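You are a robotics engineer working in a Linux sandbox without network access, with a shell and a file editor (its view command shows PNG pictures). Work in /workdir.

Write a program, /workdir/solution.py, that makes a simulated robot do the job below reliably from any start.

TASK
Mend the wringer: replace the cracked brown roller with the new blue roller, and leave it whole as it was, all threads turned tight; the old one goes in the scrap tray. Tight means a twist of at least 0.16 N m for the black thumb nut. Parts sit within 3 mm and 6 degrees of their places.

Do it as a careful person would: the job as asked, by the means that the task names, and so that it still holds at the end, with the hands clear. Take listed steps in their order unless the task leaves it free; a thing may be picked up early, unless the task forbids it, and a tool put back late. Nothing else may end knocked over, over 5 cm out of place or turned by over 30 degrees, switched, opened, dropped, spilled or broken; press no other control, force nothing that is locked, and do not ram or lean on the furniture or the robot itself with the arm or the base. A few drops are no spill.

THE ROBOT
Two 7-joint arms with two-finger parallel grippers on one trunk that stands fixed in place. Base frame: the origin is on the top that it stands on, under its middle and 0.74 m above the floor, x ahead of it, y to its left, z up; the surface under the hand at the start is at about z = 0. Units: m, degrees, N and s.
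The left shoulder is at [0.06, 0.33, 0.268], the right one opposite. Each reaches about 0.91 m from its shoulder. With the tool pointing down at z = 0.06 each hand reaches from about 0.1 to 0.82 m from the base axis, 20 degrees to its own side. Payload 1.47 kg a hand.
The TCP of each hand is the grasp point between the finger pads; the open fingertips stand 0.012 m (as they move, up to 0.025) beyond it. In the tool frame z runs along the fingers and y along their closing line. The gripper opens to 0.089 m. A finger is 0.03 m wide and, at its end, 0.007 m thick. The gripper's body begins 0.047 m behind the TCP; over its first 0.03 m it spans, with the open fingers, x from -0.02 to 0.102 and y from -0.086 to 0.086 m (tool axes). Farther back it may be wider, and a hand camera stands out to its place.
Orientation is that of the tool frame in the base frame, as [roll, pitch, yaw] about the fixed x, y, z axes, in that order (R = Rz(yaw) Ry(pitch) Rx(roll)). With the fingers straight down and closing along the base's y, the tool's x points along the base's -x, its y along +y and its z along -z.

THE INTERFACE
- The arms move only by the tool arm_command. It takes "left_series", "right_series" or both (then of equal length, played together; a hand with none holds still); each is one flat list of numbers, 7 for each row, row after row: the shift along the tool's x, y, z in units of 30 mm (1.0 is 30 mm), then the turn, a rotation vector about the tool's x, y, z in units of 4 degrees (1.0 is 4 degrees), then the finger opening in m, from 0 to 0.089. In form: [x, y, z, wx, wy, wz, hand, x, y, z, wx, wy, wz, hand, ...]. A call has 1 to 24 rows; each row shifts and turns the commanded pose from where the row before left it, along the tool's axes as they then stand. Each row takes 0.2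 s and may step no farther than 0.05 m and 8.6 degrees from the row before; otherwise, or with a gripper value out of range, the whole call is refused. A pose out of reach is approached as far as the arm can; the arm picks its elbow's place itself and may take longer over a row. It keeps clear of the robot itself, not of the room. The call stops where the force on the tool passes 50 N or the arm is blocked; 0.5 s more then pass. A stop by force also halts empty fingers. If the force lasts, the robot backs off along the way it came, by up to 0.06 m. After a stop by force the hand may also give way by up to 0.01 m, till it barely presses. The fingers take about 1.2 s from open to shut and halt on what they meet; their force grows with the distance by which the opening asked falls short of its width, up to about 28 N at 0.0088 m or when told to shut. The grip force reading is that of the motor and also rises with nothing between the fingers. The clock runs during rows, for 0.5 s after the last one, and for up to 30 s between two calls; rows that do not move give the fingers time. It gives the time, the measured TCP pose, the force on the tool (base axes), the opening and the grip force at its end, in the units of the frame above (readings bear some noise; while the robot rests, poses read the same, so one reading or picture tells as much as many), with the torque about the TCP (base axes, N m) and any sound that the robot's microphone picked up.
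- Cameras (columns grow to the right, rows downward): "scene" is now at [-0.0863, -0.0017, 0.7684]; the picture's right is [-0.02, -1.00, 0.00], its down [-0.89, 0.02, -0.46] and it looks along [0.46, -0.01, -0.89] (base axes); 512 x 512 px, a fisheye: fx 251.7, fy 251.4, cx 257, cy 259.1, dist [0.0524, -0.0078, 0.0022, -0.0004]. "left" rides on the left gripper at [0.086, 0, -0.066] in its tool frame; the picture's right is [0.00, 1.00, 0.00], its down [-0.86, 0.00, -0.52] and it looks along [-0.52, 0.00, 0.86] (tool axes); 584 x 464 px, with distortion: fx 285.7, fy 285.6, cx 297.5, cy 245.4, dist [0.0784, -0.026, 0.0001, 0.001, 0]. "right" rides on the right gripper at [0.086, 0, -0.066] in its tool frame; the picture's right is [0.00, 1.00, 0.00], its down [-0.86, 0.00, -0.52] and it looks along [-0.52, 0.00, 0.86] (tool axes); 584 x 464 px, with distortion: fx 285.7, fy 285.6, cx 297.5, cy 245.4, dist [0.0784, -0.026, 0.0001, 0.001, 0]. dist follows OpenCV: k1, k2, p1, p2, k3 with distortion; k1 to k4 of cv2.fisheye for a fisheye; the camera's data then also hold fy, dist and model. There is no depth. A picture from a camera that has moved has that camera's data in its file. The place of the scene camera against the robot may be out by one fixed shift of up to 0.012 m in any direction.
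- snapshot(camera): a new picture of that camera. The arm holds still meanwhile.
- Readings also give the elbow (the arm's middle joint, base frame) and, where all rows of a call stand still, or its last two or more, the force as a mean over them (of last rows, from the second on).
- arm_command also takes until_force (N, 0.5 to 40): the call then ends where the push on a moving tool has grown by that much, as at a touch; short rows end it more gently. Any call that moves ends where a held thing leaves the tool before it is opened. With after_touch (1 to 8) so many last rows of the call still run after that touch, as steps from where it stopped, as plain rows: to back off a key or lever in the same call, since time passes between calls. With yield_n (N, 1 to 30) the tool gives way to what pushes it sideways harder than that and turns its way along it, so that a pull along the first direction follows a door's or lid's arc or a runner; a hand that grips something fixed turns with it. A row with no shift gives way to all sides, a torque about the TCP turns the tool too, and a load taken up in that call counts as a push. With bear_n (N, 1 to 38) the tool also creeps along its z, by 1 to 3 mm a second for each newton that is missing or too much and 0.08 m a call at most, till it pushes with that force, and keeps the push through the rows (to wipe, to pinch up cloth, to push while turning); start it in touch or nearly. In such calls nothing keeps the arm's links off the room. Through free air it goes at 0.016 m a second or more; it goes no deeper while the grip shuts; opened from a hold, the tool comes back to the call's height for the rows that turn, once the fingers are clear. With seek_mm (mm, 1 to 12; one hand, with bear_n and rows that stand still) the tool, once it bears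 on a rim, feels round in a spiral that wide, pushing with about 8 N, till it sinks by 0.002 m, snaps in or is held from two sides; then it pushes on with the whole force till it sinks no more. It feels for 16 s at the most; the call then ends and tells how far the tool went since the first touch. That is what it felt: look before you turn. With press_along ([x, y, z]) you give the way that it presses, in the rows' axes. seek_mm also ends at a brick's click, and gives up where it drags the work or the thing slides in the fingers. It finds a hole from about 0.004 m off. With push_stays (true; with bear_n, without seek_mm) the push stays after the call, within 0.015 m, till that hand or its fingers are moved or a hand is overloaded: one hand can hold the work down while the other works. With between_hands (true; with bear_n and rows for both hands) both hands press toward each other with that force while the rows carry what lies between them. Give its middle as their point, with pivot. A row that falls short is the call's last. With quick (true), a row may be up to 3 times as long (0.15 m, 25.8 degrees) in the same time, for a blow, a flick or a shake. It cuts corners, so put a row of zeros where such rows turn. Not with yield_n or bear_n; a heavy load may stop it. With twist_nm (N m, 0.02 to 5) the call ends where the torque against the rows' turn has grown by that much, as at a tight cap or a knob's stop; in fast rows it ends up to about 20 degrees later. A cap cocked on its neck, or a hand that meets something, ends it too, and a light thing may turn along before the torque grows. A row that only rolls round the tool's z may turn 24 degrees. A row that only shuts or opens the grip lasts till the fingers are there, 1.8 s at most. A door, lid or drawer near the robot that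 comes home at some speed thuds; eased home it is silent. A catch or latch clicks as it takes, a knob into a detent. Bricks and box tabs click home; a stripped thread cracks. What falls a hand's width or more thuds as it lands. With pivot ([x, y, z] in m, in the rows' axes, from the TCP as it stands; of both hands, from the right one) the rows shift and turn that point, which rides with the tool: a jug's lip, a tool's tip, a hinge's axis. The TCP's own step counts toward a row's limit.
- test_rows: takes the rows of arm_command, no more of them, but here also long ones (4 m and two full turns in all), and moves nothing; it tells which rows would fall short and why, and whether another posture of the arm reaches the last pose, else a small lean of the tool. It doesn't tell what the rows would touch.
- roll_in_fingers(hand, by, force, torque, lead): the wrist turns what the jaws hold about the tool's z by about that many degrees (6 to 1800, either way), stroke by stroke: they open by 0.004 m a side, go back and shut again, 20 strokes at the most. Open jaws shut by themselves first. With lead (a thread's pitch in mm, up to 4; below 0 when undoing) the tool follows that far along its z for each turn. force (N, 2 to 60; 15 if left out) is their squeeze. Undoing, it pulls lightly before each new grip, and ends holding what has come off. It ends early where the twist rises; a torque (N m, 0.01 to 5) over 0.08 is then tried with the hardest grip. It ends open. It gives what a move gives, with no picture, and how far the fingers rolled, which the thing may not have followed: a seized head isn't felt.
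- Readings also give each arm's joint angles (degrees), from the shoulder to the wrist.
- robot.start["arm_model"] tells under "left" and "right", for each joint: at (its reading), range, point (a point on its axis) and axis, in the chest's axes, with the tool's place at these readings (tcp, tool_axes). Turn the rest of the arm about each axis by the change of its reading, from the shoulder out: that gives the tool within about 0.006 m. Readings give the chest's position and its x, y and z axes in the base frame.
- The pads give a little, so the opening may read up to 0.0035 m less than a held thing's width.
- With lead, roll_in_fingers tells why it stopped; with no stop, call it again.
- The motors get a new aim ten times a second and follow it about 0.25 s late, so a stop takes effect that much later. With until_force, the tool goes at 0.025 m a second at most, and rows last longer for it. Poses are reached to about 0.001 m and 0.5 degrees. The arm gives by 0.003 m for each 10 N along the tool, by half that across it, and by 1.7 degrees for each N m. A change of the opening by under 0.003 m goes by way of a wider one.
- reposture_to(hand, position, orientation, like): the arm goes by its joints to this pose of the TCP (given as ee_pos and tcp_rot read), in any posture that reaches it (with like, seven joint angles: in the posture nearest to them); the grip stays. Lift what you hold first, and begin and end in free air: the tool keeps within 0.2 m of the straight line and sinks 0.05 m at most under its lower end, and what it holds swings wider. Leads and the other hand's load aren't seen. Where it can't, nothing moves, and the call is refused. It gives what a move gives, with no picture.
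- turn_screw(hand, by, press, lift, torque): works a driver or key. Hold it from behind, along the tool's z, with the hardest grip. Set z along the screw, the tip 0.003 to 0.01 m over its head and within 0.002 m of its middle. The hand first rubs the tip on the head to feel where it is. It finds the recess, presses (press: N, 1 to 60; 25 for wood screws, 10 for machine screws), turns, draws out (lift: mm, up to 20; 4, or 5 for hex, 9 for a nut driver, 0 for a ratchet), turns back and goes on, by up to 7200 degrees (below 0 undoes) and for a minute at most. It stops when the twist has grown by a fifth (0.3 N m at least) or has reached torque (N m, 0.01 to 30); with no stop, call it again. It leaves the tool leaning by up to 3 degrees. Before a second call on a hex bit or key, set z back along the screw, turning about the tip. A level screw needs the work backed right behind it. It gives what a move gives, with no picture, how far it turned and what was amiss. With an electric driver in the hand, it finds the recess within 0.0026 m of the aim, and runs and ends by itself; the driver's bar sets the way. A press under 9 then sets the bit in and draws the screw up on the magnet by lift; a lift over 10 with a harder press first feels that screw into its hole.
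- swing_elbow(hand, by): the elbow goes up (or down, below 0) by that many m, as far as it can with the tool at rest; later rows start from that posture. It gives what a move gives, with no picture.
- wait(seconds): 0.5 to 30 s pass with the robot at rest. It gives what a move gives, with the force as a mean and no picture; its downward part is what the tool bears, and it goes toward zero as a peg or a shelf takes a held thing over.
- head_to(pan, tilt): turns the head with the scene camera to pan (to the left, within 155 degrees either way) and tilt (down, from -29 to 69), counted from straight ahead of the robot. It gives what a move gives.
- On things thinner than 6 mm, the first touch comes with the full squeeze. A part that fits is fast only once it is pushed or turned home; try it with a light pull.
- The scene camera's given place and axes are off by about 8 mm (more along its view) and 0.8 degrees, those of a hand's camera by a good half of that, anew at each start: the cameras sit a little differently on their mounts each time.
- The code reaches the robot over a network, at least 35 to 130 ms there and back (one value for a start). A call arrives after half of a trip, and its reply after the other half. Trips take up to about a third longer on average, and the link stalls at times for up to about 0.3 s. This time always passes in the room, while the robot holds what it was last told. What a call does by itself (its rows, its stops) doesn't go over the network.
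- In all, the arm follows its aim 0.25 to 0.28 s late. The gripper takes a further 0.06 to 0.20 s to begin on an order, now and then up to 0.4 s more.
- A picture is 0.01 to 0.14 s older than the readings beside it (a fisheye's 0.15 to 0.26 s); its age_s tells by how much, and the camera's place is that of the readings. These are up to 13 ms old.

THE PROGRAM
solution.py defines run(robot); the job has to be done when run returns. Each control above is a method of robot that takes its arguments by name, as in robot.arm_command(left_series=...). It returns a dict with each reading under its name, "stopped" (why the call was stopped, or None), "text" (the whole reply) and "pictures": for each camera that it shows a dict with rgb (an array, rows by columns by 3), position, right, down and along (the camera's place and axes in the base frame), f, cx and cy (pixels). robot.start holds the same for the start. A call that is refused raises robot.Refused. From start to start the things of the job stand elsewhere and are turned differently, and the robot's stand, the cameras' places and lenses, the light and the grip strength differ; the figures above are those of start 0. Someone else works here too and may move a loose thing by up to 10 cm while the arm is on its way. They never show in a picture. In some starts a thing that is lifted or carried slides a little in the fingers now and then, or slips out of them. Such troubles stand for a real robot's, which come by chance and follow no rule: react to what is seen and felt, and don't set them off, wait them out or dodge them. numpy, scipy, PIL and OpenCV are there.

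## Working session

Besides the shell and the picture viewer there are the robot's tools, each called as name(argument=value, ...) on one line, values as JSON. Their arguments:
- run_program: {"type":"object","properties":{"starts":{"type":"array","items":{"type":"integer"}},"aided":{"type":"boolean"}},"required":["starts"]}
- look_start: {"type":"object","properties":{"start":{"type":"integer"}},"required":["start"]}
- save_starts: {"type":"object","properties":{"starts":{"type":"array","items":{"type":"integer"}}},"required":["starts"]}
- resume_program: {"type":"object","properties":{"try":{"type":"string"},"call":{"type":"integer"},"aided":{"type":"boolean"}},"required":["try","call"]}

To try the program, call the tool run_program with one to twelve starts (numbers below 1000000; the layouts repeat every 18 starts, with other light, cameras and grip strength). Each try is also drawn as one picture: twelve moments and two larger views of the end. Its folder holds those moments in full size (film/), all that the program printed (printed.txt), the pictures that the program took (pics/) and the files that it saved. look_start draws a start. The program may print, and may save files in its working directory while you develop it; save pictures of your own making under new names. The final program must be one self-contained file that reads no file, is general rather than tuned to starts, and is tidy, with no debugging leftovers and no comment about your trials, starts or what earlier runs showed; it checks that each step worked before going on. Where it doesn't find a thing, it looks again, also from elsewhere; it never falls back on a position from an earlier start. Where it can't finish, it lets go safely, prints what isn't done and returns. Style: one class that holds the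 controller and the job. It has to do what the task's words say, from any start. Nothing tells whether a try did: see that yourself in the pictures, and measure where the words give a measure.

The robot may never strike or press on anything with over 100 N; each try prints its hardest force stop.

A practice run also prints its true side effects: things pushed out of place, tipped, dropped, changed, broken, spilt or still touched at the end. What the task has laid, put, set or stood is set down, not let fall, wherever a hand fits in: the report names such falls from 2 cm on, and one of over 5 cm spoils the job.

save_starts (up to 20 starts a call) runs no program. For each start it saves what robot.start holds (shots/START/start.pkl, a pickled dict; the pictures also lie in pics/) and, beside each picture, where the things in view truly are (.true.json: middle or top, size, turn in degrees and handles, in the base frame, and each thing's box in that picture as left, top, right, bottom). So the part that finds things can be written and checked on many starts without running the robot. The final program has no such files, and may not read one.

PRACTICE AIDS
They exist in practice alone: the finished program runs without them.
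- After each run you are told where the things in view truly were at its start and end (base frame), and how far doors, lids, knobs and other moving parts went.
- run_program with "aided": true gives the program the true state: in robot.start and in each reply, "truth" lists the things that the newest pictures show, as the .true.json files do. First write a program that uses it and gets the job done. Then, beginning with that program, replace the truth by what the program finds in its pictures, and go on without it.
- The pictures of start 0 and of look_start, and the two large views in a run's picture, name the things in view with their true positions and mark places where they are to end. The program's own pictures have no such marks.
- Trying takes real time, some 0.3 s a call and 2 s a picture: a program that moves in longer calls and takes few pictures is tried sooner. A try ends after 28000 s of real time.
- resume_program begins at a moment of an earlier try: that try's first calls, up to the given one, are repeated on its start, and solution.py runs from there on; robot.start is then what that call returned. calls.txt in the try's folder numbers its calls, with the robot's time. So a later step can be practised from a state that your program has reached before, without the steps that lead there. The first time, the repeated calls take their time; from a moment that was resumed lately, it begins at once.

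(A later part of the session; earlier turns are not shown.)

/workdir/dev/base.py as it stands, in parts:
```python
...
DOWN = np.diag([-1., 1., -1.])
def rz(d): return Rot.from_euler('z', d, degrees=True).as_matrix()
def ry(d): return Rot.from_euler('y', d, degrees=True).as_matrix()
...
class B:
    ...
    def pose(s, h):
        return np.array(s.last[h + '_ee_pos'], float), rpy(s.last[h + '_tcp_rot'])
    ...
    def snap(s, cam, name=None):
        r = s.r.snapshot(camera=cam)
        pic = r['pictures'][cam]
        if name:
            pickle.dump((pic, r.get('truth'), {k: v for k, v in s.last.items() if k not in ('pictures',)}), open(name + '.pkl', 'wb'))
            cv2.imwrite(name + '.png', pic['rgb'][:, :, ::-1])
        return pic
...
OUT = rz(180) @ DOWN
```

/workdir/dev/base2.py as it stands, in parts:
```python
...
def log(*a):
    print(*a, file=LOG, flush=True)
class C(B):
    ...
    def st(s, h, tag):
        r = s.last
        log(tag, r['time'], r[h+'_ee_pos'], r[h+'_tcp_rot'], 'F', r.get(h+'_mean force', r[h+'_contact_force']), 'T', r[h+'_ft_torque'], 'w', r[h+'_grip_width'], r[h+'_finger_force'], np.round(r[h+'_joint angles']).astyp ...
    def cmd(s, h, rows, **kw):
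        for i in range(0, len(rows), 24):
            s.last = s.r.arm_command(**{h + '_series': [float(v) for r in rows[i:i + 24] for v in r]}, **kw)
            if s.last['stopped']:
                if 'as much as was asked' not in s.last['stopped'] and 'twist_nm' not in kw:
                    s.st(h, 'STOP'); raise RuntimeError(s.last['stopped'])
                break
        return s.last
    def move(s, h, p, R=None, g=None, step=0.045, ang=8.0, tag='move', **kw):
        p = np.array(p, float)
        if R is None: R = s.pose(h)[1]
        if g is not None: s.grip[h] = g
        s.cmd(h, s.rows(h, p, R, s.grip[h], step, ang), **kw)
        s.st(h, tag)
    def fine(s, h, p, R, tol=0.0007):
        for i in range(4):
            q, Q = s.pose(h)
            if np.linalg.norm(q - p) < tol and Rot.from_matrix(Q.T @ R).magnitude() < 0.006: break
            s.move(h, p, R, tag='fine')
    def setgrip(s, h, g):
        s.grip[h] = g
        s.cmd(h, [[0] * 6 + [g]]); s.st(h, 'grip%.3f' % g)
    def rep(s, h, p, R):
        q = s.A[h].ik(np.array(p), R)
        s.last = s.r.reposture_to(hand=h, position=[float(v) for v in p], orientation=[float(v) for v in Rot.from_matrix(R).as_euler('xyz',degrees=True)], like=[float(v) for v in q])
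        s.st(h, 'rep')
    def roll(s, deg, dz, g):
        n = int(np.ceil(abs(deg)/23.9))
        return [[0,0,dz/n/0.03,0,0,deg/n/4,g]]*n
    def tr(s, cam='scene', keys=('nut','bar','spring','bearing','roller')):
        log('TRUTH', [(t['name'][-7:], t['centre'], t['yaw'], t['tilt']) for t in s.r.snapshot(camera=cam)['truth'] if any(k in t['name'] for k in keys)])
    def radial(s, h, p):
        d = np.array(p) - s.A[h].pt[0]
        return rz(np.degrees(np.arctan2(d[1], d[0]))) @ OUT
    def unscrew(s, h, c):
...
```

View /workdir/pics/m.png

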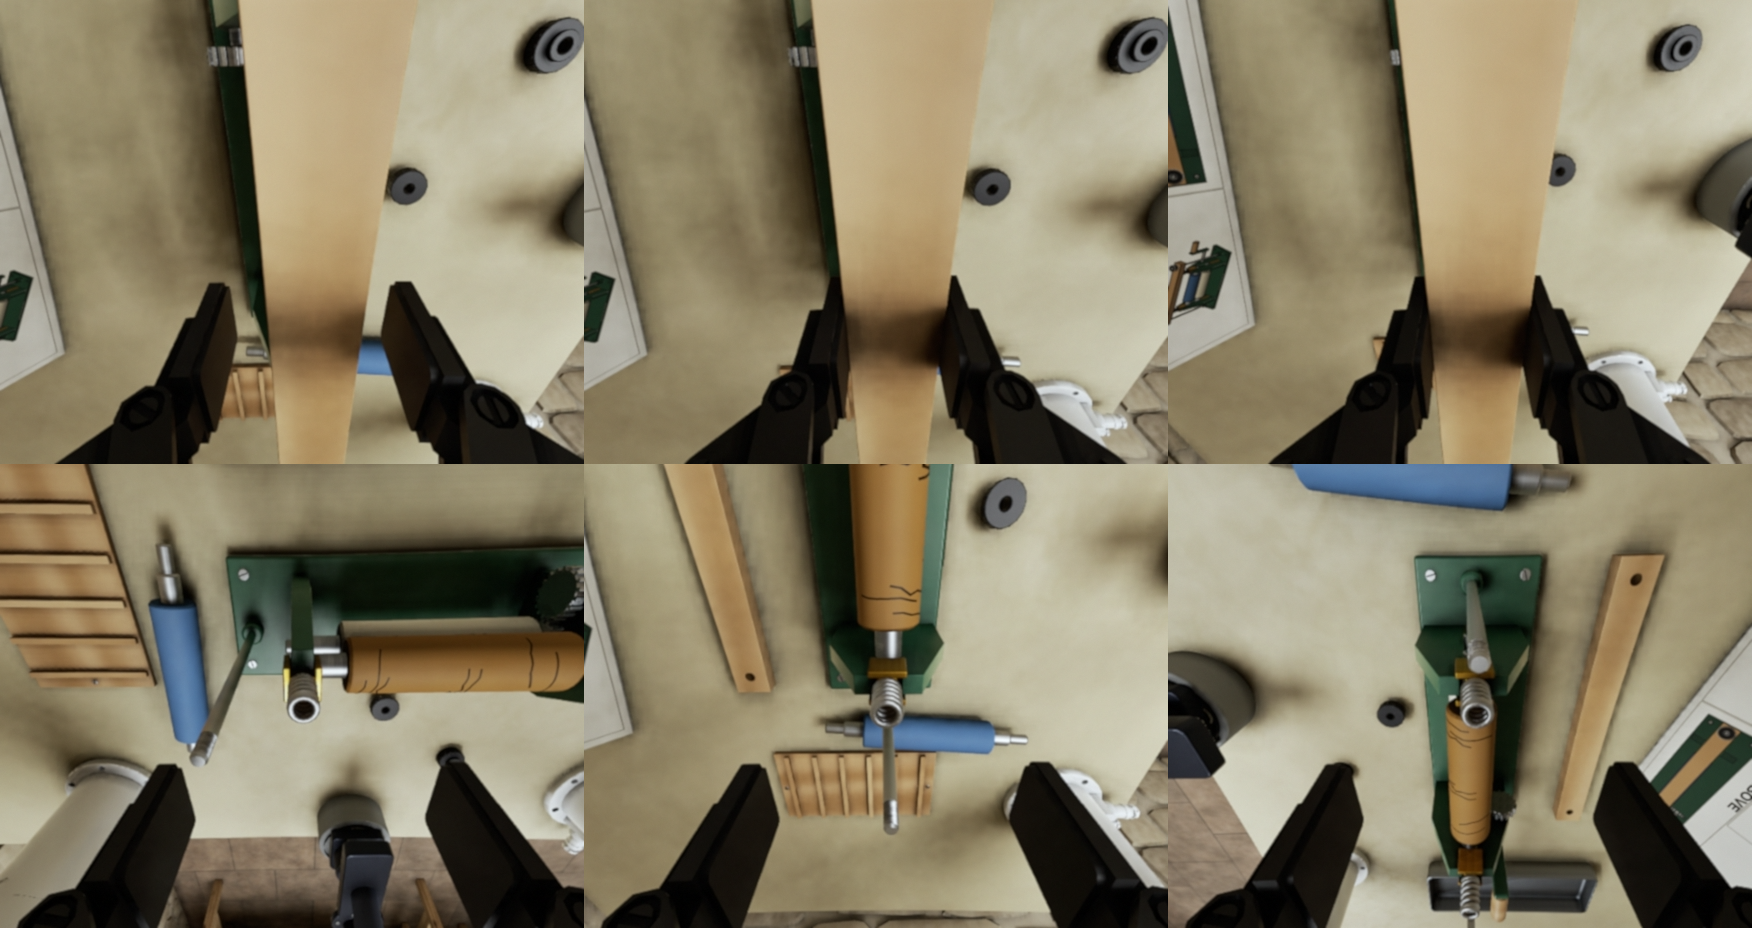

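View /workdir/pics/m2.png

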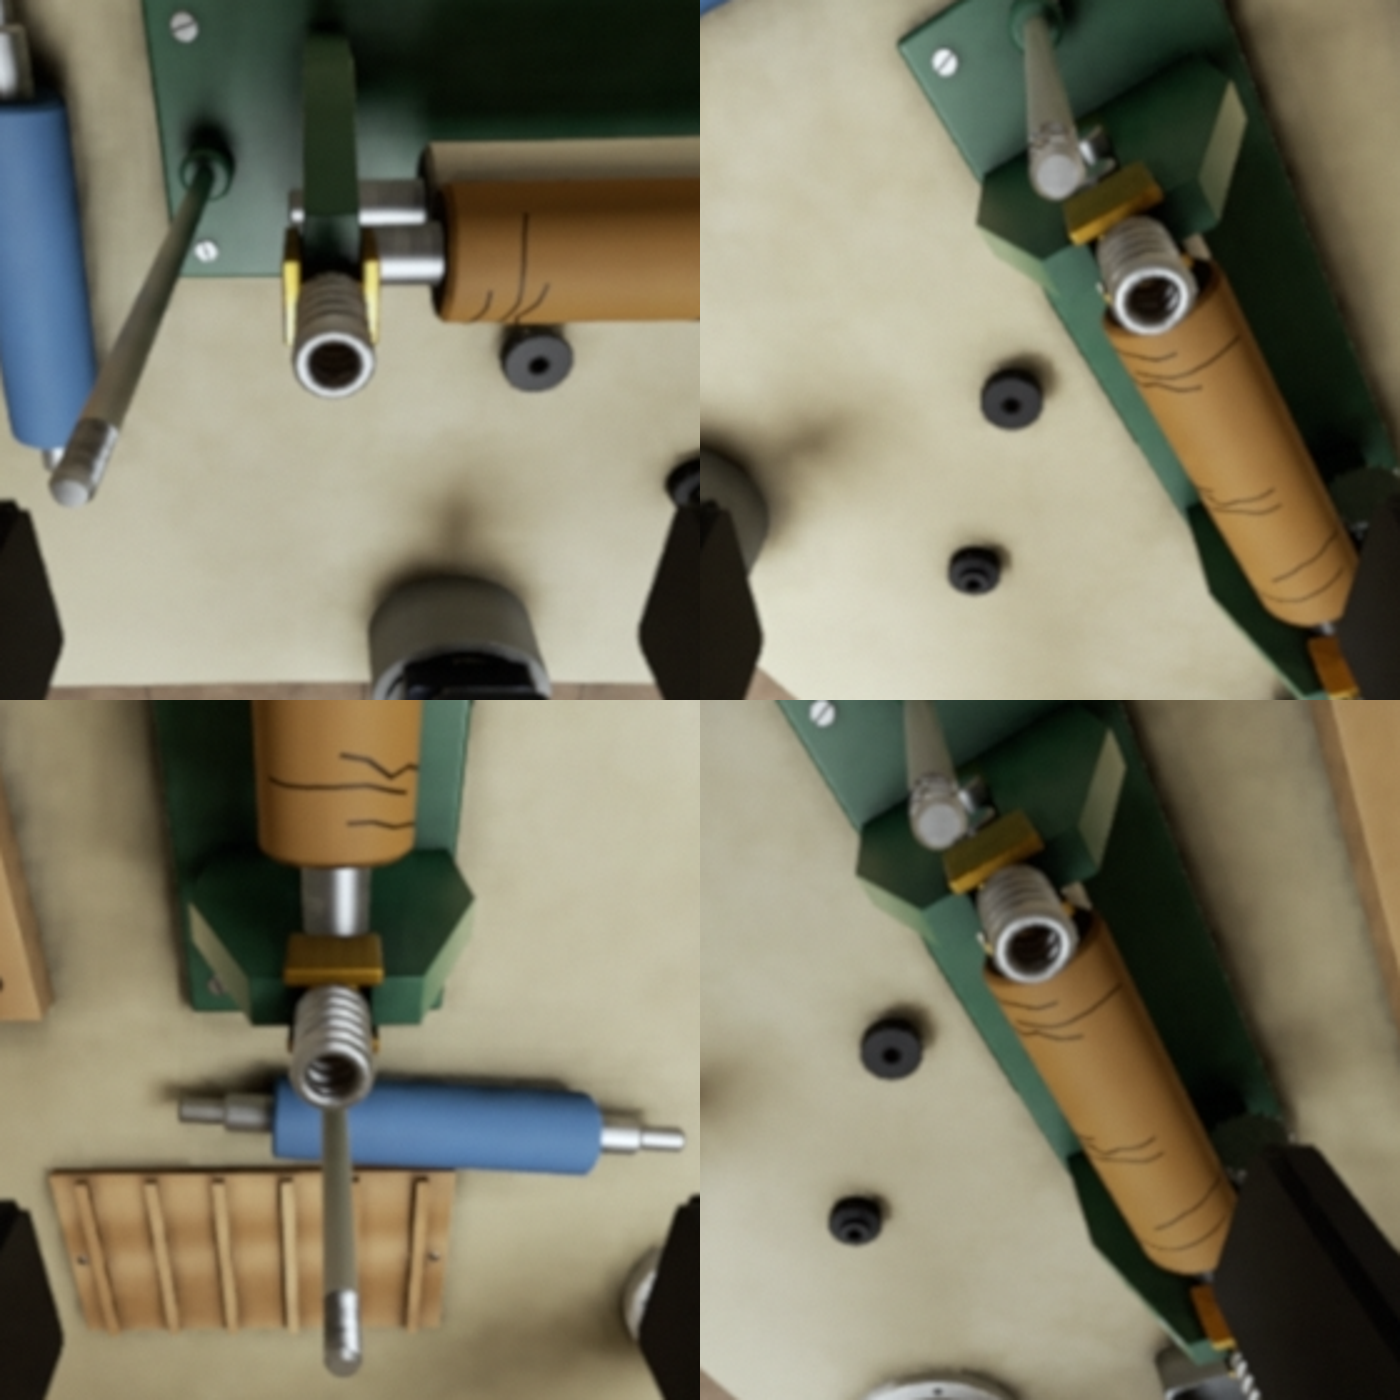

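```bash
cd /workdir; cat > dev/cam.py <<'E'
import numpy as np, cv2
def project(pic, P):
    P=np.asarray(P,float); d=P-np.array(pic['position'])
    x=d@np.array(pic['right']); y=d@np.array(pic['down']); z=d@np.array(pic['along'])
    k=np.array(pic['dist'])
    if pic['model']=='fisheye':
        r=np.hypot(x,y)+1e-12; t=np.arctan2(r,z); t2=t*t
        s=t*(1+t2*(k[0]+t2*(k[1]+t2*(k[2]+t2*k[3]))))/r
        u,v=x*s,y*s
    else:
        zz=np.maximum(z,1e-6); a=x/zz;b=y/zz; r2=np.minimum(a*a+b*b,2.2)
        s=1+r2*(k[0]+r2*(k[1]+r2*k[4]))
        u=a*s+2*k[2]*a*b+k[3]*(r2+2*a*a); v=b*s+k[2]*(r2+2*b*b)+2*k[3]*a*b
    return np.stack([pic['cx']+pic['f']*u, pic['cy']+pic['fy']*v],-1)
def ortho(pic,x0,x1,y0,y1,res,z=0):
    X,Y=np.meshgrid(np.arange(x1,x0,-res),np.arange(y1,y0,-res),indexing='ij')
    uv=project(pic,np.stack([X,Y,np.full_like(X,z)],-1)).astype(np.float32)
    return cv2.remap(pic['rgb'],uv[...,0],uv[...,1],cv2.INTER_LINEAR)
E
cat > dev/o1.py <<'E'
import pickle,json,sys
from cam import *
ims=[]
for i in (0,4,5,7,11,2,1,14,9):
    s=pickle.load(open(f'/workdir/shots/{i}/start.pkl','rb'))
    t=json.load(open(f'/workdir/shots/{i}/pics/000_scene.true.json'))['things']
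    c=np.mean([a['centre'] for a in t if 'nut' in a['name']],0) if sum('nut' in a['name'] for a in t)==2 else np.array([a['centre'] for a in t if 'bar' in a['name']][0])
    im=ortho(s['pictures']['scene'],c[0]-0.5,c[0]+0.5,c[1]-0.8,c[1]+0.8,0.003).copy()
    for k in range(0,17): cv2.line(im,(int(k*100/3),0),(int(k*100/3),8),(255,0,0),1+(k==8))
    for k in range(0,11): cv2.line(im,(0,int(k*100/3)),(8,int(k*100/3)),(255,0,0),1+(k==5))
    cv2.putText(im,str(i),(15,30),0,0.8,(255,0,0),2)
    ims.append(im[:333,:533])
W=np.vstack([np.hstack(ims[k:k+3]) for k in (0,3,6)])
cv2.imwrite('/workdir/pics/m.png',W[:,:,::-1])
E
cd dev; python3 o1.py
```

```text
(no output)
```

View /workdir/pics/m.png

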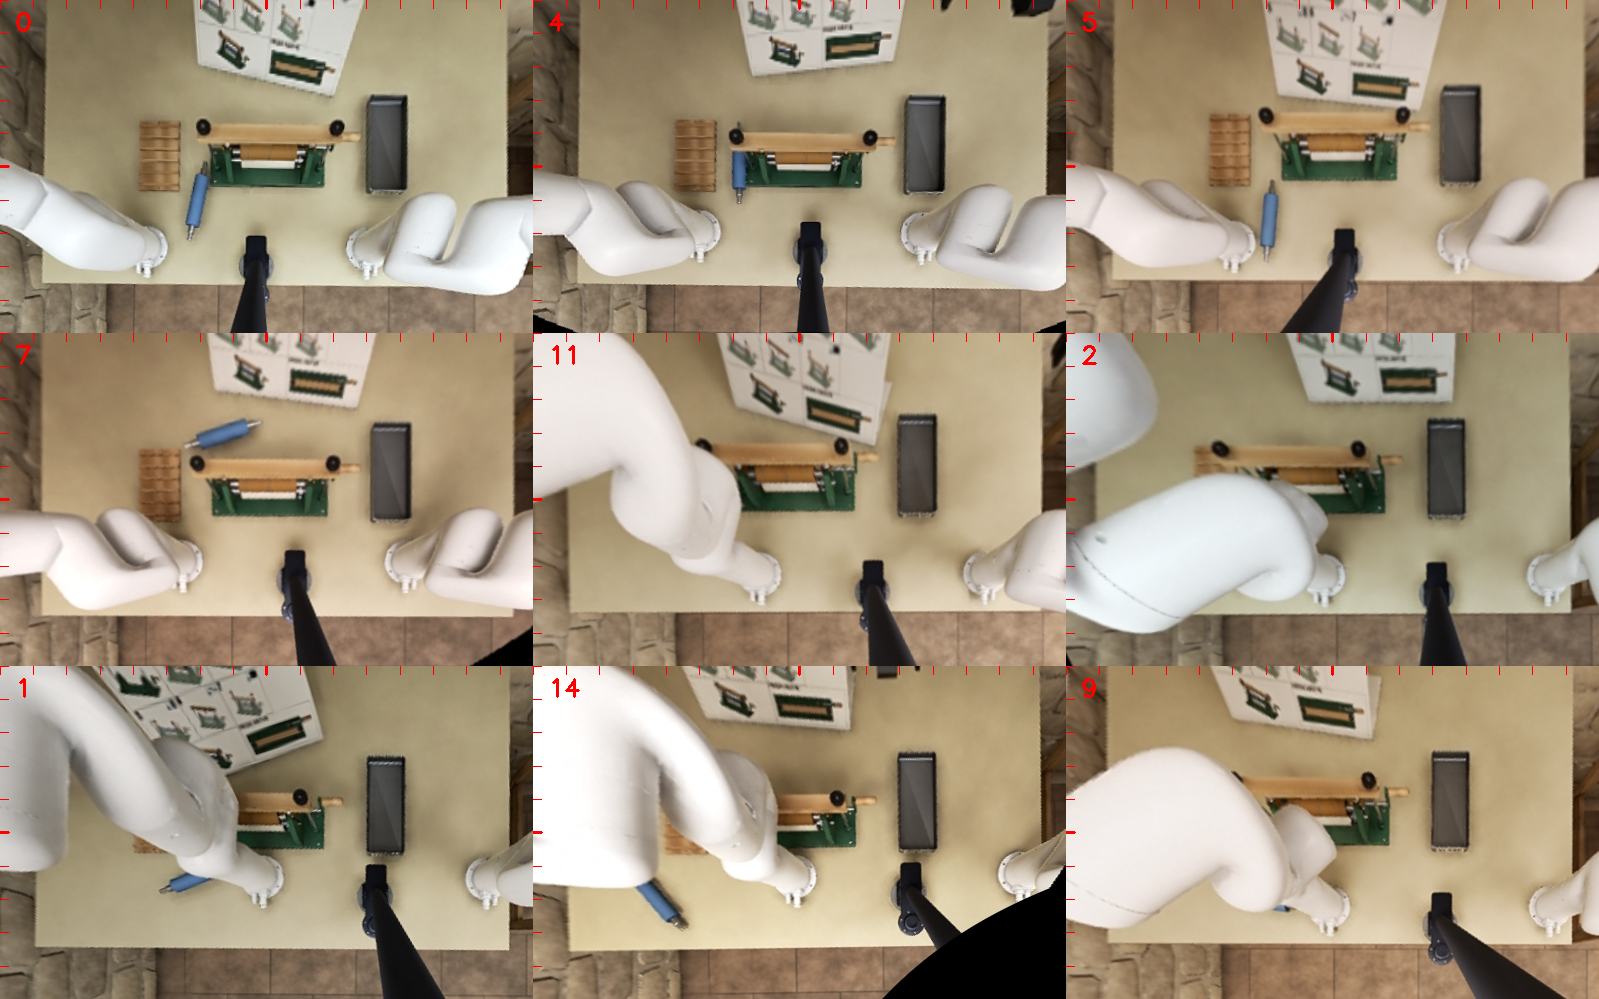

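```bash
cd /workdir; cat > dev/e7.py <<'E'
def truth(b, h, key, near, cam=None):
    r = b.r.snapshot(camera=cam or h)
    c = [t for t in r['truth'] if key in t['name']]
    if not c: log('unseen', key); return None
    t = min(c, key=lambda t: np.linalg.norm(np.array(t['centre']) - near))
    p, R = b.pose(h)
    log('TRUTH', key, t['centre'], t['yaw'], t['tilt'], 'in tool', np.round(R.T @ (np.array(t['centre']) - p) * 1000, 1))
    return np.array(t['centre'])
def carry(b, h, p, R, key, z=0.27):
    b.move(h, [*b.pose(h)[0][:2], z])
    truth(b, h, key, b.pose(h)[0])
    b.rep(h, [p[0], p[1], z], R)
    if b.last['stopped']: raise RuntimeError(key + b.last['stopped'])
    truth(b, h, key, b.pose(h)[0])
def down(b, h, p, R, g, key, f=2.5, above=0.015, name=None):
    b.move(h, p + [0, 0, above], R)
    if np.linalg.norm(b.pose(h)[0] - p - [0,0,above]) > 0.008: raise RuntimeError('short')
    b.fine(h, p + [0, 0, above], R)
    if name: b.snap(h, name + '_pre')
    b.move(h, p - [0, 0, 0.006], R, step=0.004, until_force=f, tag='down')
    q = b.pose(h)[0]
    truth(b, h, key, q)
    if g:
        b.setgrip(h, g)
        truth(b, h, key, q)
        b.move(h, q + [0, 0, 0.06], R)
        if name: b.snap(h, name + '_post')
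    return q
def pick(b, h, p, R, g, z=0.27, sq=0.0):
    b.grip[h] = g
    b.move(h, [*b.pose(h)[0][:2], z])
    b.rep(h, [p[0], p[1], z], R)
    b.move(h, p + [0,0,0.04], R)
    b.move(h, p, R, step=0.01, until_force=8); b.fine(h, p, R)
    b.setgrip(h, sq)
    return b.pose(h)[0]
def screw(b, h, c):
    R0 = b.radial(h, c); Ra = R0 @ rz(-150)
    c = c.copy(); c[2] = b.pose(h)[0][2]
    for k in range(12):
        b.grip[h] = 0.02
        b.cmd(h, [[0]*6+[0.02]] + b.roll(300, 0.00104, 0.02), twist_nm=0.12); b.st(h, 'turned')
        if b.last['stopped']: break
        truth(b, h, 'nut', c)
        c[2] = max(0.2135, c[2] - 0.00104)
        b.grip[h] = 0.042
        b.cmd(h, [[0]*6+[0.042]] + b.roll(-300, 0, 0.042)); b.fine(h, c, Ra, 0.001)
    truth(b, h, 'nut', c)
    b.last = b.r.roll_in_fingers(hand=h, by=360, force=30, torque=0.25, lead=1.25); b.st(h, 'tight')
    log(b.last['text'].split('head pan')[-1]); log({k: v for k, v in b.last.items() if not k.startswith(('left', 'right', 'truth', 'pict', 'text', 'chest'))})
    truth(b, h, 'nut', c)
    b.grip[h] = 0.05
    b.move(h, c + [0,0,0.06])
def run(robot):
    b = C(robot); h = 'left'
    c = [t for t in robot.start['truth'] if t['name']=='black thumb nut']
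    c = np.mean([t['centre'] for t in c], 0) * [1,1,0]
    blue = [t for t in robot.start['truth'] if t['name']=='blue roller'][0]
    b.rep('right', [0.2,-0.62,0.35], rz(-65)@OUT)
    rods = []; nuts = []
    for i, sg in enumerate((1, -1)):
        rods.append(b.unscrew(h, c + [0,0.15*sg,0]))
        p = c + [0.02+0.08*i, 0.46, 0.027]; R = b.radial(h, p)
        carry(b, h, p, R, 'nut'); nuts.append((down(b, h, p, R, 0.05, 'nut', name='nutpark%d' % i), R))
    c = (rods[0] + rods[1]) / 2 * [1,1,0]
    Rb = rz(-90)@OUT
    pbar = pick(b, h, c + [0,0,0.192], Rb, 0.06)
    b.move(h, c+[0,0,0.225], Rb, step=0.005)
    p = c + [0.14,0,0.026]
    carry(b, h, p, Rb, 'bar', 0.25); qbar = down(b, h, p, Rb, 0.055, 'bar', name='barpark')
    Rl = OUT @ ry(32); bear = []
    for i, sg in enumerate((1, -1)):
        tip = c + [0, 0.105*sg, 0.123]
        Rl = DOWN @ ry(32)
        p = tip - Rl[:, 2] * 0.022
        pb = pick(b, h, p, Rl, 0.036)
        b.snap(h, 'beargrip%d' % i)
        b.move(h, pb + [0,0,0.04], Rl, step=0.005); b.snap(h, 'bearup%d' % i)
        p = c + [0.05+0.08*i, 0.55, pb[2] - 0.108]; R = rz(90) @ Rl
        carry(b, h, p, R, 'bearing'); bear.append((pb, Rl, down(b, h, p, R, 0.04, 'bearing', name='bearpark%d' % i), R))
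    for nm, p, R in [('a',[0.0,0.085,0.23],OUT),('b',[0.0,0.085,0.23],rz(-90)@OUT)]:
        b.grip[h] = 0.089
        b.move(h, [*b.pose(h)[0][:2], 0.27]); b.rep(h, c + p + [0,0,0.04], R); b.move(h, c + p, R); b.snap(h, 'slot' + nm)
    b.move(h, [*b.pose(h)[0][:2], 0.3]); b.rep(h, [0.25, 0.6, 0.3], rz(50) @ OUT)
    h = 'right'; Rr = rz(90) @ OUT
    pr = pick(b, h, c + [0,0,0.118], Rr, 0.06); b.snap(h, 'oldgrip')
    b.move(h, pr + [0,0,0.05], Rr, step=0.005); b.snap(h, 'oldup')
    p = c + [0.07, -0.35, 0.040]
    carry(b, h, p, OUT, 'cracked'); down(b, h, p, OUT, 0.055, 'cracked', name='tray')
    b.move(h, [*b.pose(h)[0][:2], 0.3]); b.rep(h, [0.2,-0.62,0.35], rz(-65)@OUT)
    h = 'left'
    b.grip[h] = 0.089
    b.rep(h, [blue['centre'][0], blue['centre'][1], 0.27], b.radial(h, blue['centre']))
    r = robot.snapshot(camera=h); t = [t for t in r['truth'] if t['name']=='blue roller']
    if t: blue = t[0]
    log(blue)
    yaw = blue['yaw']; az = np.degrees(np.arctan2(blue['centre'][1]-0.33, blue['centre'][0]-0.06))
    yaw = az + (yaw - az + 90) % 180 - 90
    R = rz(yaw) @ OUT
    pick(b, h, np.array(blue['centre']) + [0,0,0.016], R, 0.056); b.snap(h, 'newgrip')
    p = c + [0,0,0.118]
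    carry(b, h, p, Rb, 'blue'); down(b, h, p, Rb, 0.06, 'blue', f=5, above=0.045, name='new')
    for i, (pb, Rl, q, R) in enumerate(bear):
        q2 = pick(b, h, q, R, 0.04)
        carry(b, h, pb, Rl, 'bearing'); down(b, h, pb + Rl @ R.T @ (q2 - q), Rl, 0.036, 'bearing', f=4, above=0.04, name='bear%d' % i)
    q2 = pick(b, h, qbar, Rb, 0.055)
    carry(b, h, pbar, Rb, 'bar', 0.25); down(b, h, pbar + q2 - qbar, Rb, 0.06, 'bar', f=5, above=0.045, name='bar')
    for rod, (q, R) in zip(rods, nuts):
        q2 = pick(b, h, q, R, 0.05, sq=0.02)
        Ra = b.radial(h, rod) @ rz(-150)
        p = np.array([rod[0], rod[1], 0.221]) + Ra @ R.T @ (q2 - q) * [1,1,0]
        carry(b, h, p, Ra, 'nut'); down(b, h, p, Ra, None, 'nut', f=3, name='nuton')
        screw(b, h, rod)
    b.move(h, [*b.pose(h)[0][:2], 0.35])
    b.tr()
E
cat dev/base.py dev/base2.py dev/e7.py > solution.py
```

```text
(no output)
```

run_program(starts=[0,3,13,18,31,36,49,54], aided=true)

```text
start 0: the program crashed; ended at 186 s after 89 calls; force stops 0; side effects: none; picture: runs/008_start0/film.png
truly, at the start (base frame, m): white geared roller middle [0.294, -0.03, 0.062], turned -90.0 degrees; blue roller middle [0.194, 0.176, 0.02], turned 169.0 degrees; pressure bar middle [0.294, -0.03, 0.176], turned -90.0 degrees; bronze bearing middle [0.295, 0.075, 0.129], turned -90.0 degrees; black thumb nut middle [0.295, 0.12, 0.195], turned -90.0 degrees; black thumb nut middle [0.295, -0.18, 0.195], turned -90.0 degrees; cracked brown roller middle [0.294, -0.03, 0.102], turned -90.0 degrees; wringer scrap top [0.365, -0.38, 0.004], turned -90.0 degrees
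truly, at the end (base frame, m): white geared roller middle [0.294, -0.03, 0.062], turned -90.0 degrees; blue roller middle [0.194, 0.176, 0.02], turned 169.0 degrees; pressure bar middle [0.294, -0.03, 0.176], turned -90.0 degrees; black thumb nut middle [0.314, 0.43, 0.009], turned 47.0 degrees; black thumb nut middle [0.473, 0.301, 0.009], turned 125.0 degrees; cracked brown roller middle [0.294, -0.03, 0.102], turned -90.0 degrees; wringer scrap top [0.365, -0.38, 0.004], turned -90.0 degrees; scrap tray middle [0.365, -0.38, 0.015], turned -90.0 degrees
Traceback (most recent call last):
  File "solution.py", line 235, in run
    carry(b, h, p, R, 'nut'); nuts.append((down(b, h, p, R, 0.05, 'nut', name='nutpark%d' % i), R))
    ~~~~~^^^^^^^^^^^^^^^^^^^
  File "solution.py", line 184, in carry
    if b.last['stopped']: raise RuntimeError(key + b.last['stopped'])
                          ^^^^^^^^^^^^^^^^^^^^^^^^^^^^^^^^^^^^^^^^^^^
RuntimeError: nutstopped (left hand): the held thing left the tool; the commanded pose is now the measured one

start 3: the program crashed; ended at 346 s after 228 calls; force stops 1, the hardest at 50 N; side effects: wringer upper is still touched; picture: runs/008_start3/film.png
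truly, at the start (base frame, m): white geared roller middle [0.294, -0.03, 0.062], turned -90.0 degrees; blue roller middle [0.248, 0.195, 0.02], turned 175.0 degrees; pressure bar middle [0.294, -0.03, 0.176], turned -90.0 degrees; bronze bearing middle [0.295, 0.075, 0.129], turned -90.0 degrees; bronze bearing middle [0.295, -0.135, 0.129], turned -90.0 degrees; black thumb nut middle [0.295, 0.12, 0.195], turned -90.0 degrees; black thumb nut middle [0.295, -0.18, 0.195], turned -90.0 degrees; cracked brown roller middle [0.294, -0.03, 0.102], turned -90.0 degrees; wringer scrap top [0.365, -0.38, 0.004], turned -90.0 degrees; scrap tray middle [0.365, -0.38, 0.015], turned -90.0 degrees; leaflet middle [0.637, -0.028, 0.133], turned -105.0 degrees
truly, at the end (base frame, m): white geared roller middle [0.294, -0.031, 0.062], turned -90.0 degrees; blue roller middle [0.319, -0.033, 0.127], turned -153.0 degrees; pressure bar middle [0.434, -0.029, 0.01], turned -90.0 degrees; bronze bearing middle [0.346, 0.508, 0.021], turned 0.0 degrees; pressure spring middle [0.345, 0.509, 0.043], turned 0.0 degrees; black thumb nut middle [0.316, 0.429, 0.009], turned 61.0 degrees; black thumb nut middle [0.395, 0.431, 0.009], turned 77.0 degrees; cracked brown roller middle [0.366, -0.38, 0.024], turned -180.0 degrees; wringer scrap top [0.365, -0.38, 0.004], turned -90.0 degrees; leaflet middle [0.637, -0.028, 0.133], turned -105.0 degrees; scrap tray middle [0.365, -0.38, 0.015], turned -90.0 degrees
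Traceback (most recent call last):
  File "solution.py", line 273, in run
    carry(b, h, p, Rb, 'blue'); down(b, h, p, Rb, 0.06, 'blue', f=5, above=0.045, name='new')
                                ~~~~^^^^^^^^^^^^^^^^^^^^^^^^^^^^^^^^^^^^^^^^^^^^^^^^^^^^^^^^^
  File "solution.py", line 187, in down
    b.move(h, p + [0, 0, above], R)
    ~~~~~~^^^^^^^^^^^^^^^^^^^^^^^^^
  File "solution.py", line 115, in move
    s.cmd(h, s.rows(h, p, R, s.grip[h], step, ang), **kw)
    ~~~~~^^^^^^^^^^^^^^^^^^^^^^^^^^^^^^^^^^^^^^^^^^^^^^^^
  File "solution.py", line 108, in cmd
    s.st(h, 'STOP'); raise RuntimeError(s.last['stopped'])
                     ^^^^^^^^^^^^^^^^^^^^^^^^^^^^^^^^^^^^^
RuntimeError: stopped in row 3 (left hand): the force on the tool passed its limit at 50 N (the readings are from after the stop); the commanded pose is now the measured one

start 13: the program ran to its end; ended at 662 s after 475 calls; force stops 0; side effects: none; picture: runs/008_start13/film.png
truly, at the start (base frame, m): white geared roller middle [0.294, 0.02, 0.062], turned -90.0 degrees; blue roller middle [0.144, 0.046, 0.02], turned 73.0 degrees; pressure bar middle [0.294, 0.02, 0.176], turned -90.0 degrees; black thumb nut middle [0.295, 0.17, 0.195], turned -90.0 degrees; black thumb nut middle [0.295, -0.13, 0.195], turned -90.0 degrees; cracked brown roller middle [0.294, 0.02, 0.102], turned -90.0 degrees; wringer scrap top [0.365, -0.33, 0.004], turned -90.0 degrees; leaflet middle [0.669, 0.025, 0.133], turned -97.0 degrees
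truly, at the end (base frame, m): white geared roller middle [0.295, 0.02, 0.062], turned -90.0 degrees; blue roller middle [0.294, 0.02, 0.102], turned 90.0 degrees; pressure bar middle [0.295, 0.019, 0.176], turned -90.0 degrees; bronze bearing middle [0.295, -0.085, 0.129], turned -90.0 degrees; pressure spring middle [0.295, -0.085, 0.151], turned -111.0 degrees; black thumb nut middle [0.295, 0.17, 0.195], turned -139.0 degrees; black thumb nut middle [0.295, -0.13, 0.195], turned 144.0 degrees; cracked brown roller middle [0.366, -0.331, 0.024], turned -180.0 degrees; wringer scrap top [0.365, -0.33, 0.004], turned -90.0 degrees; scrap tray middle [0.365, -0.33, 0.015], turned -90.0 degrees

start 18: the program crashed; ended at 211 s after 110 calls; force stops 0; side effects: none; picture: runs/008_start18/film.png
truly, at the start (base frame, m): white geared roller middle [0.294, -0.03, 0.062], turned -90.0 degrees; blue roller middle [0.194, 0.176, 0.02], turned 169.0 degrees; pressure bar middle [0.294, -0.03, 0.176], turned -90.0 degrees; black thumb nut middle [0.295, 0.12, 0.195], turned -90.0 degrees; black thumb nut middle [0.295, -0.18, 0.195], turned -90.0 degrees; cracked brown roller middle [0.294, -0.03, 0.102], turned -90.0 degrees; wringer scrap top [0.365, -0.38, 0.004], turned -90.0 degrees
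truly, at the end (base frame, m): white geared roller middle [0.294, -0.03, 0.062], turned -90.0 degrees; blue roller middle [0.194, 0.176, 0.02], turned 169.0 degrees; pressure bar middle [0.294, -0.03, 0.176], turned -90.0 degrees; black thumb nut middle [0.315, 0.43, 0.009], turned 60.0 degrees; black thumb nut middle [0.48, 0.109, 0.009], turned 156.0 degrees; cracked brown roller middle [0.294, -0.03, 0.102], turned -90.0 degrees; wringer scrap top [0.365, -0.38, 0.004], turned -90.0 degrees
Traceback (most recent call last):
  File "solution.py", line 235, in run
    carry(b, h, p, R, 'nut'); nuts.append((down(b, h, p, R, 0.05, 'nut', name='nutpark%d' % i), R))
    ~~~~~^^^^^^^^^^^^^^^^^^^
  File "solution.py", line 184, in carry
    if b.last['stopped']: raise RuntimeError(key + b.last['stopped'])
                          ^^^^^^^^^^^^^^^^^^^^^^^^^^^^^^^^^^^^^^^^^^^
RuntimeError: nutstopped (left hand): the held thing left the tool; the commanded pose is now the measured one

start 31: the program ran to its end; ended at 671 s after 432 calls; force stops 0; side effects: none; picture: runs/008_start31/film.png
truly, at the start (base frame, m): white geared roller middle [0.294, 0.02, 0.062], turned -90.0 degrees; blue roller middle [0.144, 0.046, 0.02], turned 73.0 degrees; pressure bar middle [0.294, 0.02, 0.176], turned -90.0 degrees; black thumb nut middle [0.295, 0.17, 0.195], turned -90.0 degrees; black thumb nut middle [0.295, -0.13, 0.195], turned -90.0 degrees; cracked brown roller middle [0.294, 0.02, 0.102], turned -90.0 degrees; wringer scrap top [0.365, -0.33, 0.004], turned -90.0 degrees
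truly, at the end (base frame, m): white geared roller middle [0.295, 0.02, 0.062], turned -90.0 degrees; blue roller middle [0.163, 0.114, 0.02], turned -4.0 degrees; pressure bar middle [0.294, 0.021, 0.14], turned -90.0 degrees; bronze bearing middle [0.295, -0.085, 0.089], turned -90.0 degrees; black thumb nut middle [0.295, 0.17, 0.195], turned 147.0 degrees; black thumb nut middle [0.295, -0.13, 0.198], turned 139.0 degrees; cracked brown roller middle [0.365, -0.33, 0.024], turned 180.0 degrees; wringer scrap top [0.365, -0.33, 0.004], turned -90.0 degrees; scrap tray middle [0.365, -0.33, 0.015], turned -90.0 degrees

start 36: the program crashed; ended at 343 s after 231 calls; force stops 1, the hardest at 53 N; side effects: wringer upper is still touched; picture: runs/008_start36/film.png
truly, at the start (base frame, m): white geared roller middle [0.294, -0.03, 0.062], turned -90.0 degrees; blue roller middle [0.194, 0.176, 0.02], turned 169.0 degrees; pressure bar middle [0.294, -0.03, 0.176], turned -90.0 degrees; black thumb nut middle [0.295, 0.12, 0.195], turned -90.0 degrees; black thumb nut middle [0.295, -0.18, 0.195], turned -90.0 degrees; cracked brown roller middle [0.294, -0.03, 0.102], turned -90.0 degrees; wringer scrap top [0.365, -0.38, 0.004], turned -90.0 degrees; scrap tray middle [0.365, -0.38, 0.015], turned -90.0 degrees
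truly, at the end (base frame, m): white geared roller middle [0.294, -0.03, 0.062], turned -90.0 degrees; blue roller middle [0.307, -0.046, 0.159], turned 94.0 degrees; pressure bar middle [0.435, -0.029, 0.01], turned -90.0 degrees; bronze bearing middle [0.344, 0.51, 0.021], turned 0.0 degrees; pressure spring middle [0.344, 0.51, 0.043], turned 0.0 degrees; bronze bearing middle [0.426, 0.509, 0.021], turned 0.0 degrees; pressure spring middle [0.425, 0.509, 0.043], turned 0.0 degrees; black thumb nut middle [0.315, 0.43, 0.009], turned 61.0 degrees; black thumb nut middle [0.394, 0.43, 0.009], turned 69.0 degrees; cracked brown roller middle [0.367, -0.38, 0.024], turned -180.0 degrees; wringer scrap top [0.366, -0.38, 0.004], turned -90.0 degrees; leaflet middle [0.659, -0.044, 0.133], turned -103.0 degrees; scrap tray middle [0.366, -0.38, 0.015], turned -90.0 degrees
Traceback (most recent call last):
  File "solution.py", line 273, in run
    carry(b, h, p, Rb, 'blue'); down(b, h, p, Rb, 0.06, 'blue', f=5, above=0.045, name='new')
                                ~~~~^^^^^^^^^^^^^^^^^^^^^^^^^^^^^^^^^^^^^^^^^^^^^^^^^^^^^^^^^
  File "solution.py", line 187, in down
    b.move(h, p + [0, 0, above], R)
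    ~~~~~~^^^^^^^^^^^^^^^^^^^^^^^^^
  File "solution.py", line 115, in move
    s.cmd(h, s.rows(h, p, R, s.grip[h], step, ang), **kw)
    ~~~~~^^^^^^^^^^^^^^^^^^^^^^^^^^^^^^^^^^^^^^^^^^^^^^^^
  File "solution.py", line 108, in cmd
    s.st(h, 'STOP'); raise RuntimeError(s.last['stopped'])
                     ^^^^^^^^^^^^^^^^^^^^^^^^^^^^^^^^^^^^^
RuntimeError: stopped in row 3 (left hand): the force on the tool passed its limit at 53 N (the readings are from after the stop); the commanded pose is now the measured one

start 49: the program crashed; ended at 455 s after 329 calls; force stops 0; side effects: none; picture: runs/008_start49/film.png
truly, at the start (base frame, m): white geared roller middle [0.294, 0.02, 0.062], turned -90.0 degrees; blue roller middle [0.144, 0.046, 0.02], turned 73.0 degrees; pressure bar middle [0.294, 0.02, 0.176], turned -90.0 degrees; bronze bearing middle [0.295, 0.125, 0.129], turned -90.0 degrees; black thumb nut middle [0.295, 0.17, 0.195], turned -90.0 degrees; black thumb nut middle [0.295, -0.13, 0.195], turned -90.0 degrees; cracked brown roller middle [0.294, 0.02, 0.102], turned -90.0 degrees; wringer scrap top [0.365, -0.33, 0.004], turned -90.0 degrees; leaflet middle [0.669, 0.025, 0.133], turned -97.0 degrees
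truly, at the end (base frame, m): white geared roller middle [0.294, 0.02, 0.062], turned -90.0 degrees; blue roller middle [0.295, 0.021, 0.102], turned 90.0 degrees; pressure bar middle [0.295, 0.02, 0.176], turned -90.0 degrees; bronze bearing middle [0.295, 0.126, 0.129], turned -90.0 degrees; pressure spring middle [0.294, 0.126, 0.151], turned -90.0 degrees; black thumb nut middle [0.331, 0.449, 0.009], turned 47.0 degrees; black thumb nut middle [0.395, 0.48, 0.009], turned 77.0 degrees; cracked brown roller middle [0.365, -0.33, 0.024], turned 180.0 degrees; wringer scrap top [0.365, -0.33, 0.004], turned -90.0 degrees
Traceback (most recent call last):
  File "solution.py", line 283, in run
    carry(b, h, p, Ra, 'nut'); down(b, h, p, Ra, None, 'nut', f=3, name='nuton')
    ~~~~~^^^^^^^^^^^^^^^^^^^^
  File "solution.py", line 184, in carry
    if b.last['stopped']: raise RuntimeError(key + b.last['stopped'])
                          ^^^^^^^^^^^^^^^^^^^^^^^^^^^^^^^^^^^^^^^^^^^
RuntimeError: nutstopped (left hand): the held thing left the tool; the commanded pose is now the measured one

start 54: the program ran to its end; ended at 674 s after 426 calls; force stops 0; side effects: none; picture: runs/008_start54/film.png
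truly, at the start (base frame, m): white geared roller middle [0.294, -0.03, 0.062], turned -90.0 degrees; blue roller middle [0.194, 0.176, 0.02], turned 169.0 degrees; pressure bar middle [0.294, -0.03, 0.176], turned -90.0 degrees; bronze bearing middle [0.295, 0.075, 0.129], turned -90.0 degrees; bronze bearing middle [0.295, -0.135, 0.129], turned -90.0 degrees; black thumb nut middle [0.295, 0.12, 0.195], turned -90.0 degrees; black thumb nut middle [0.295, -0.18, 0.195], turned -90.0 degrees; cracked brown roller middle [0.294, -0.03, 0.102], turned -90.0 degrees; wringer scrap top [0.365, -0.38, 0.004], turned -90.0 degrees; leaflet middle [0.659, -0.044, 0.133], turned -103.0 degrees
truly, at the end (base frame, m): white geared roller middle [0.294, -0.03, 0.062], turned -90.0 degrees; blue roller middle [0.295, -0.029, 0.102], turned 90.0 degrees; pressure bar middle [0.295, -0.03, 0.176], turned -90.0 degrees; bronze bearing middle [0.295, -0.136, 0.129], turned -90.0 degrees; black thumb nut middle [0.295, 0.12, 0.195], turned 151.0 degrees; black thumb nut middle [0.392, 0.491, 0.009], turned 72.0 degrees; cracked brown roller middle [0.364, -0.381, 0.024], turned -180.0 degrees; wringer scrap top [0.365, -0.38, 0.004], turned -90.0 degrees; scrap tray middle [0.365, -0.38, 0.015], turned -90.0 degrees
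```

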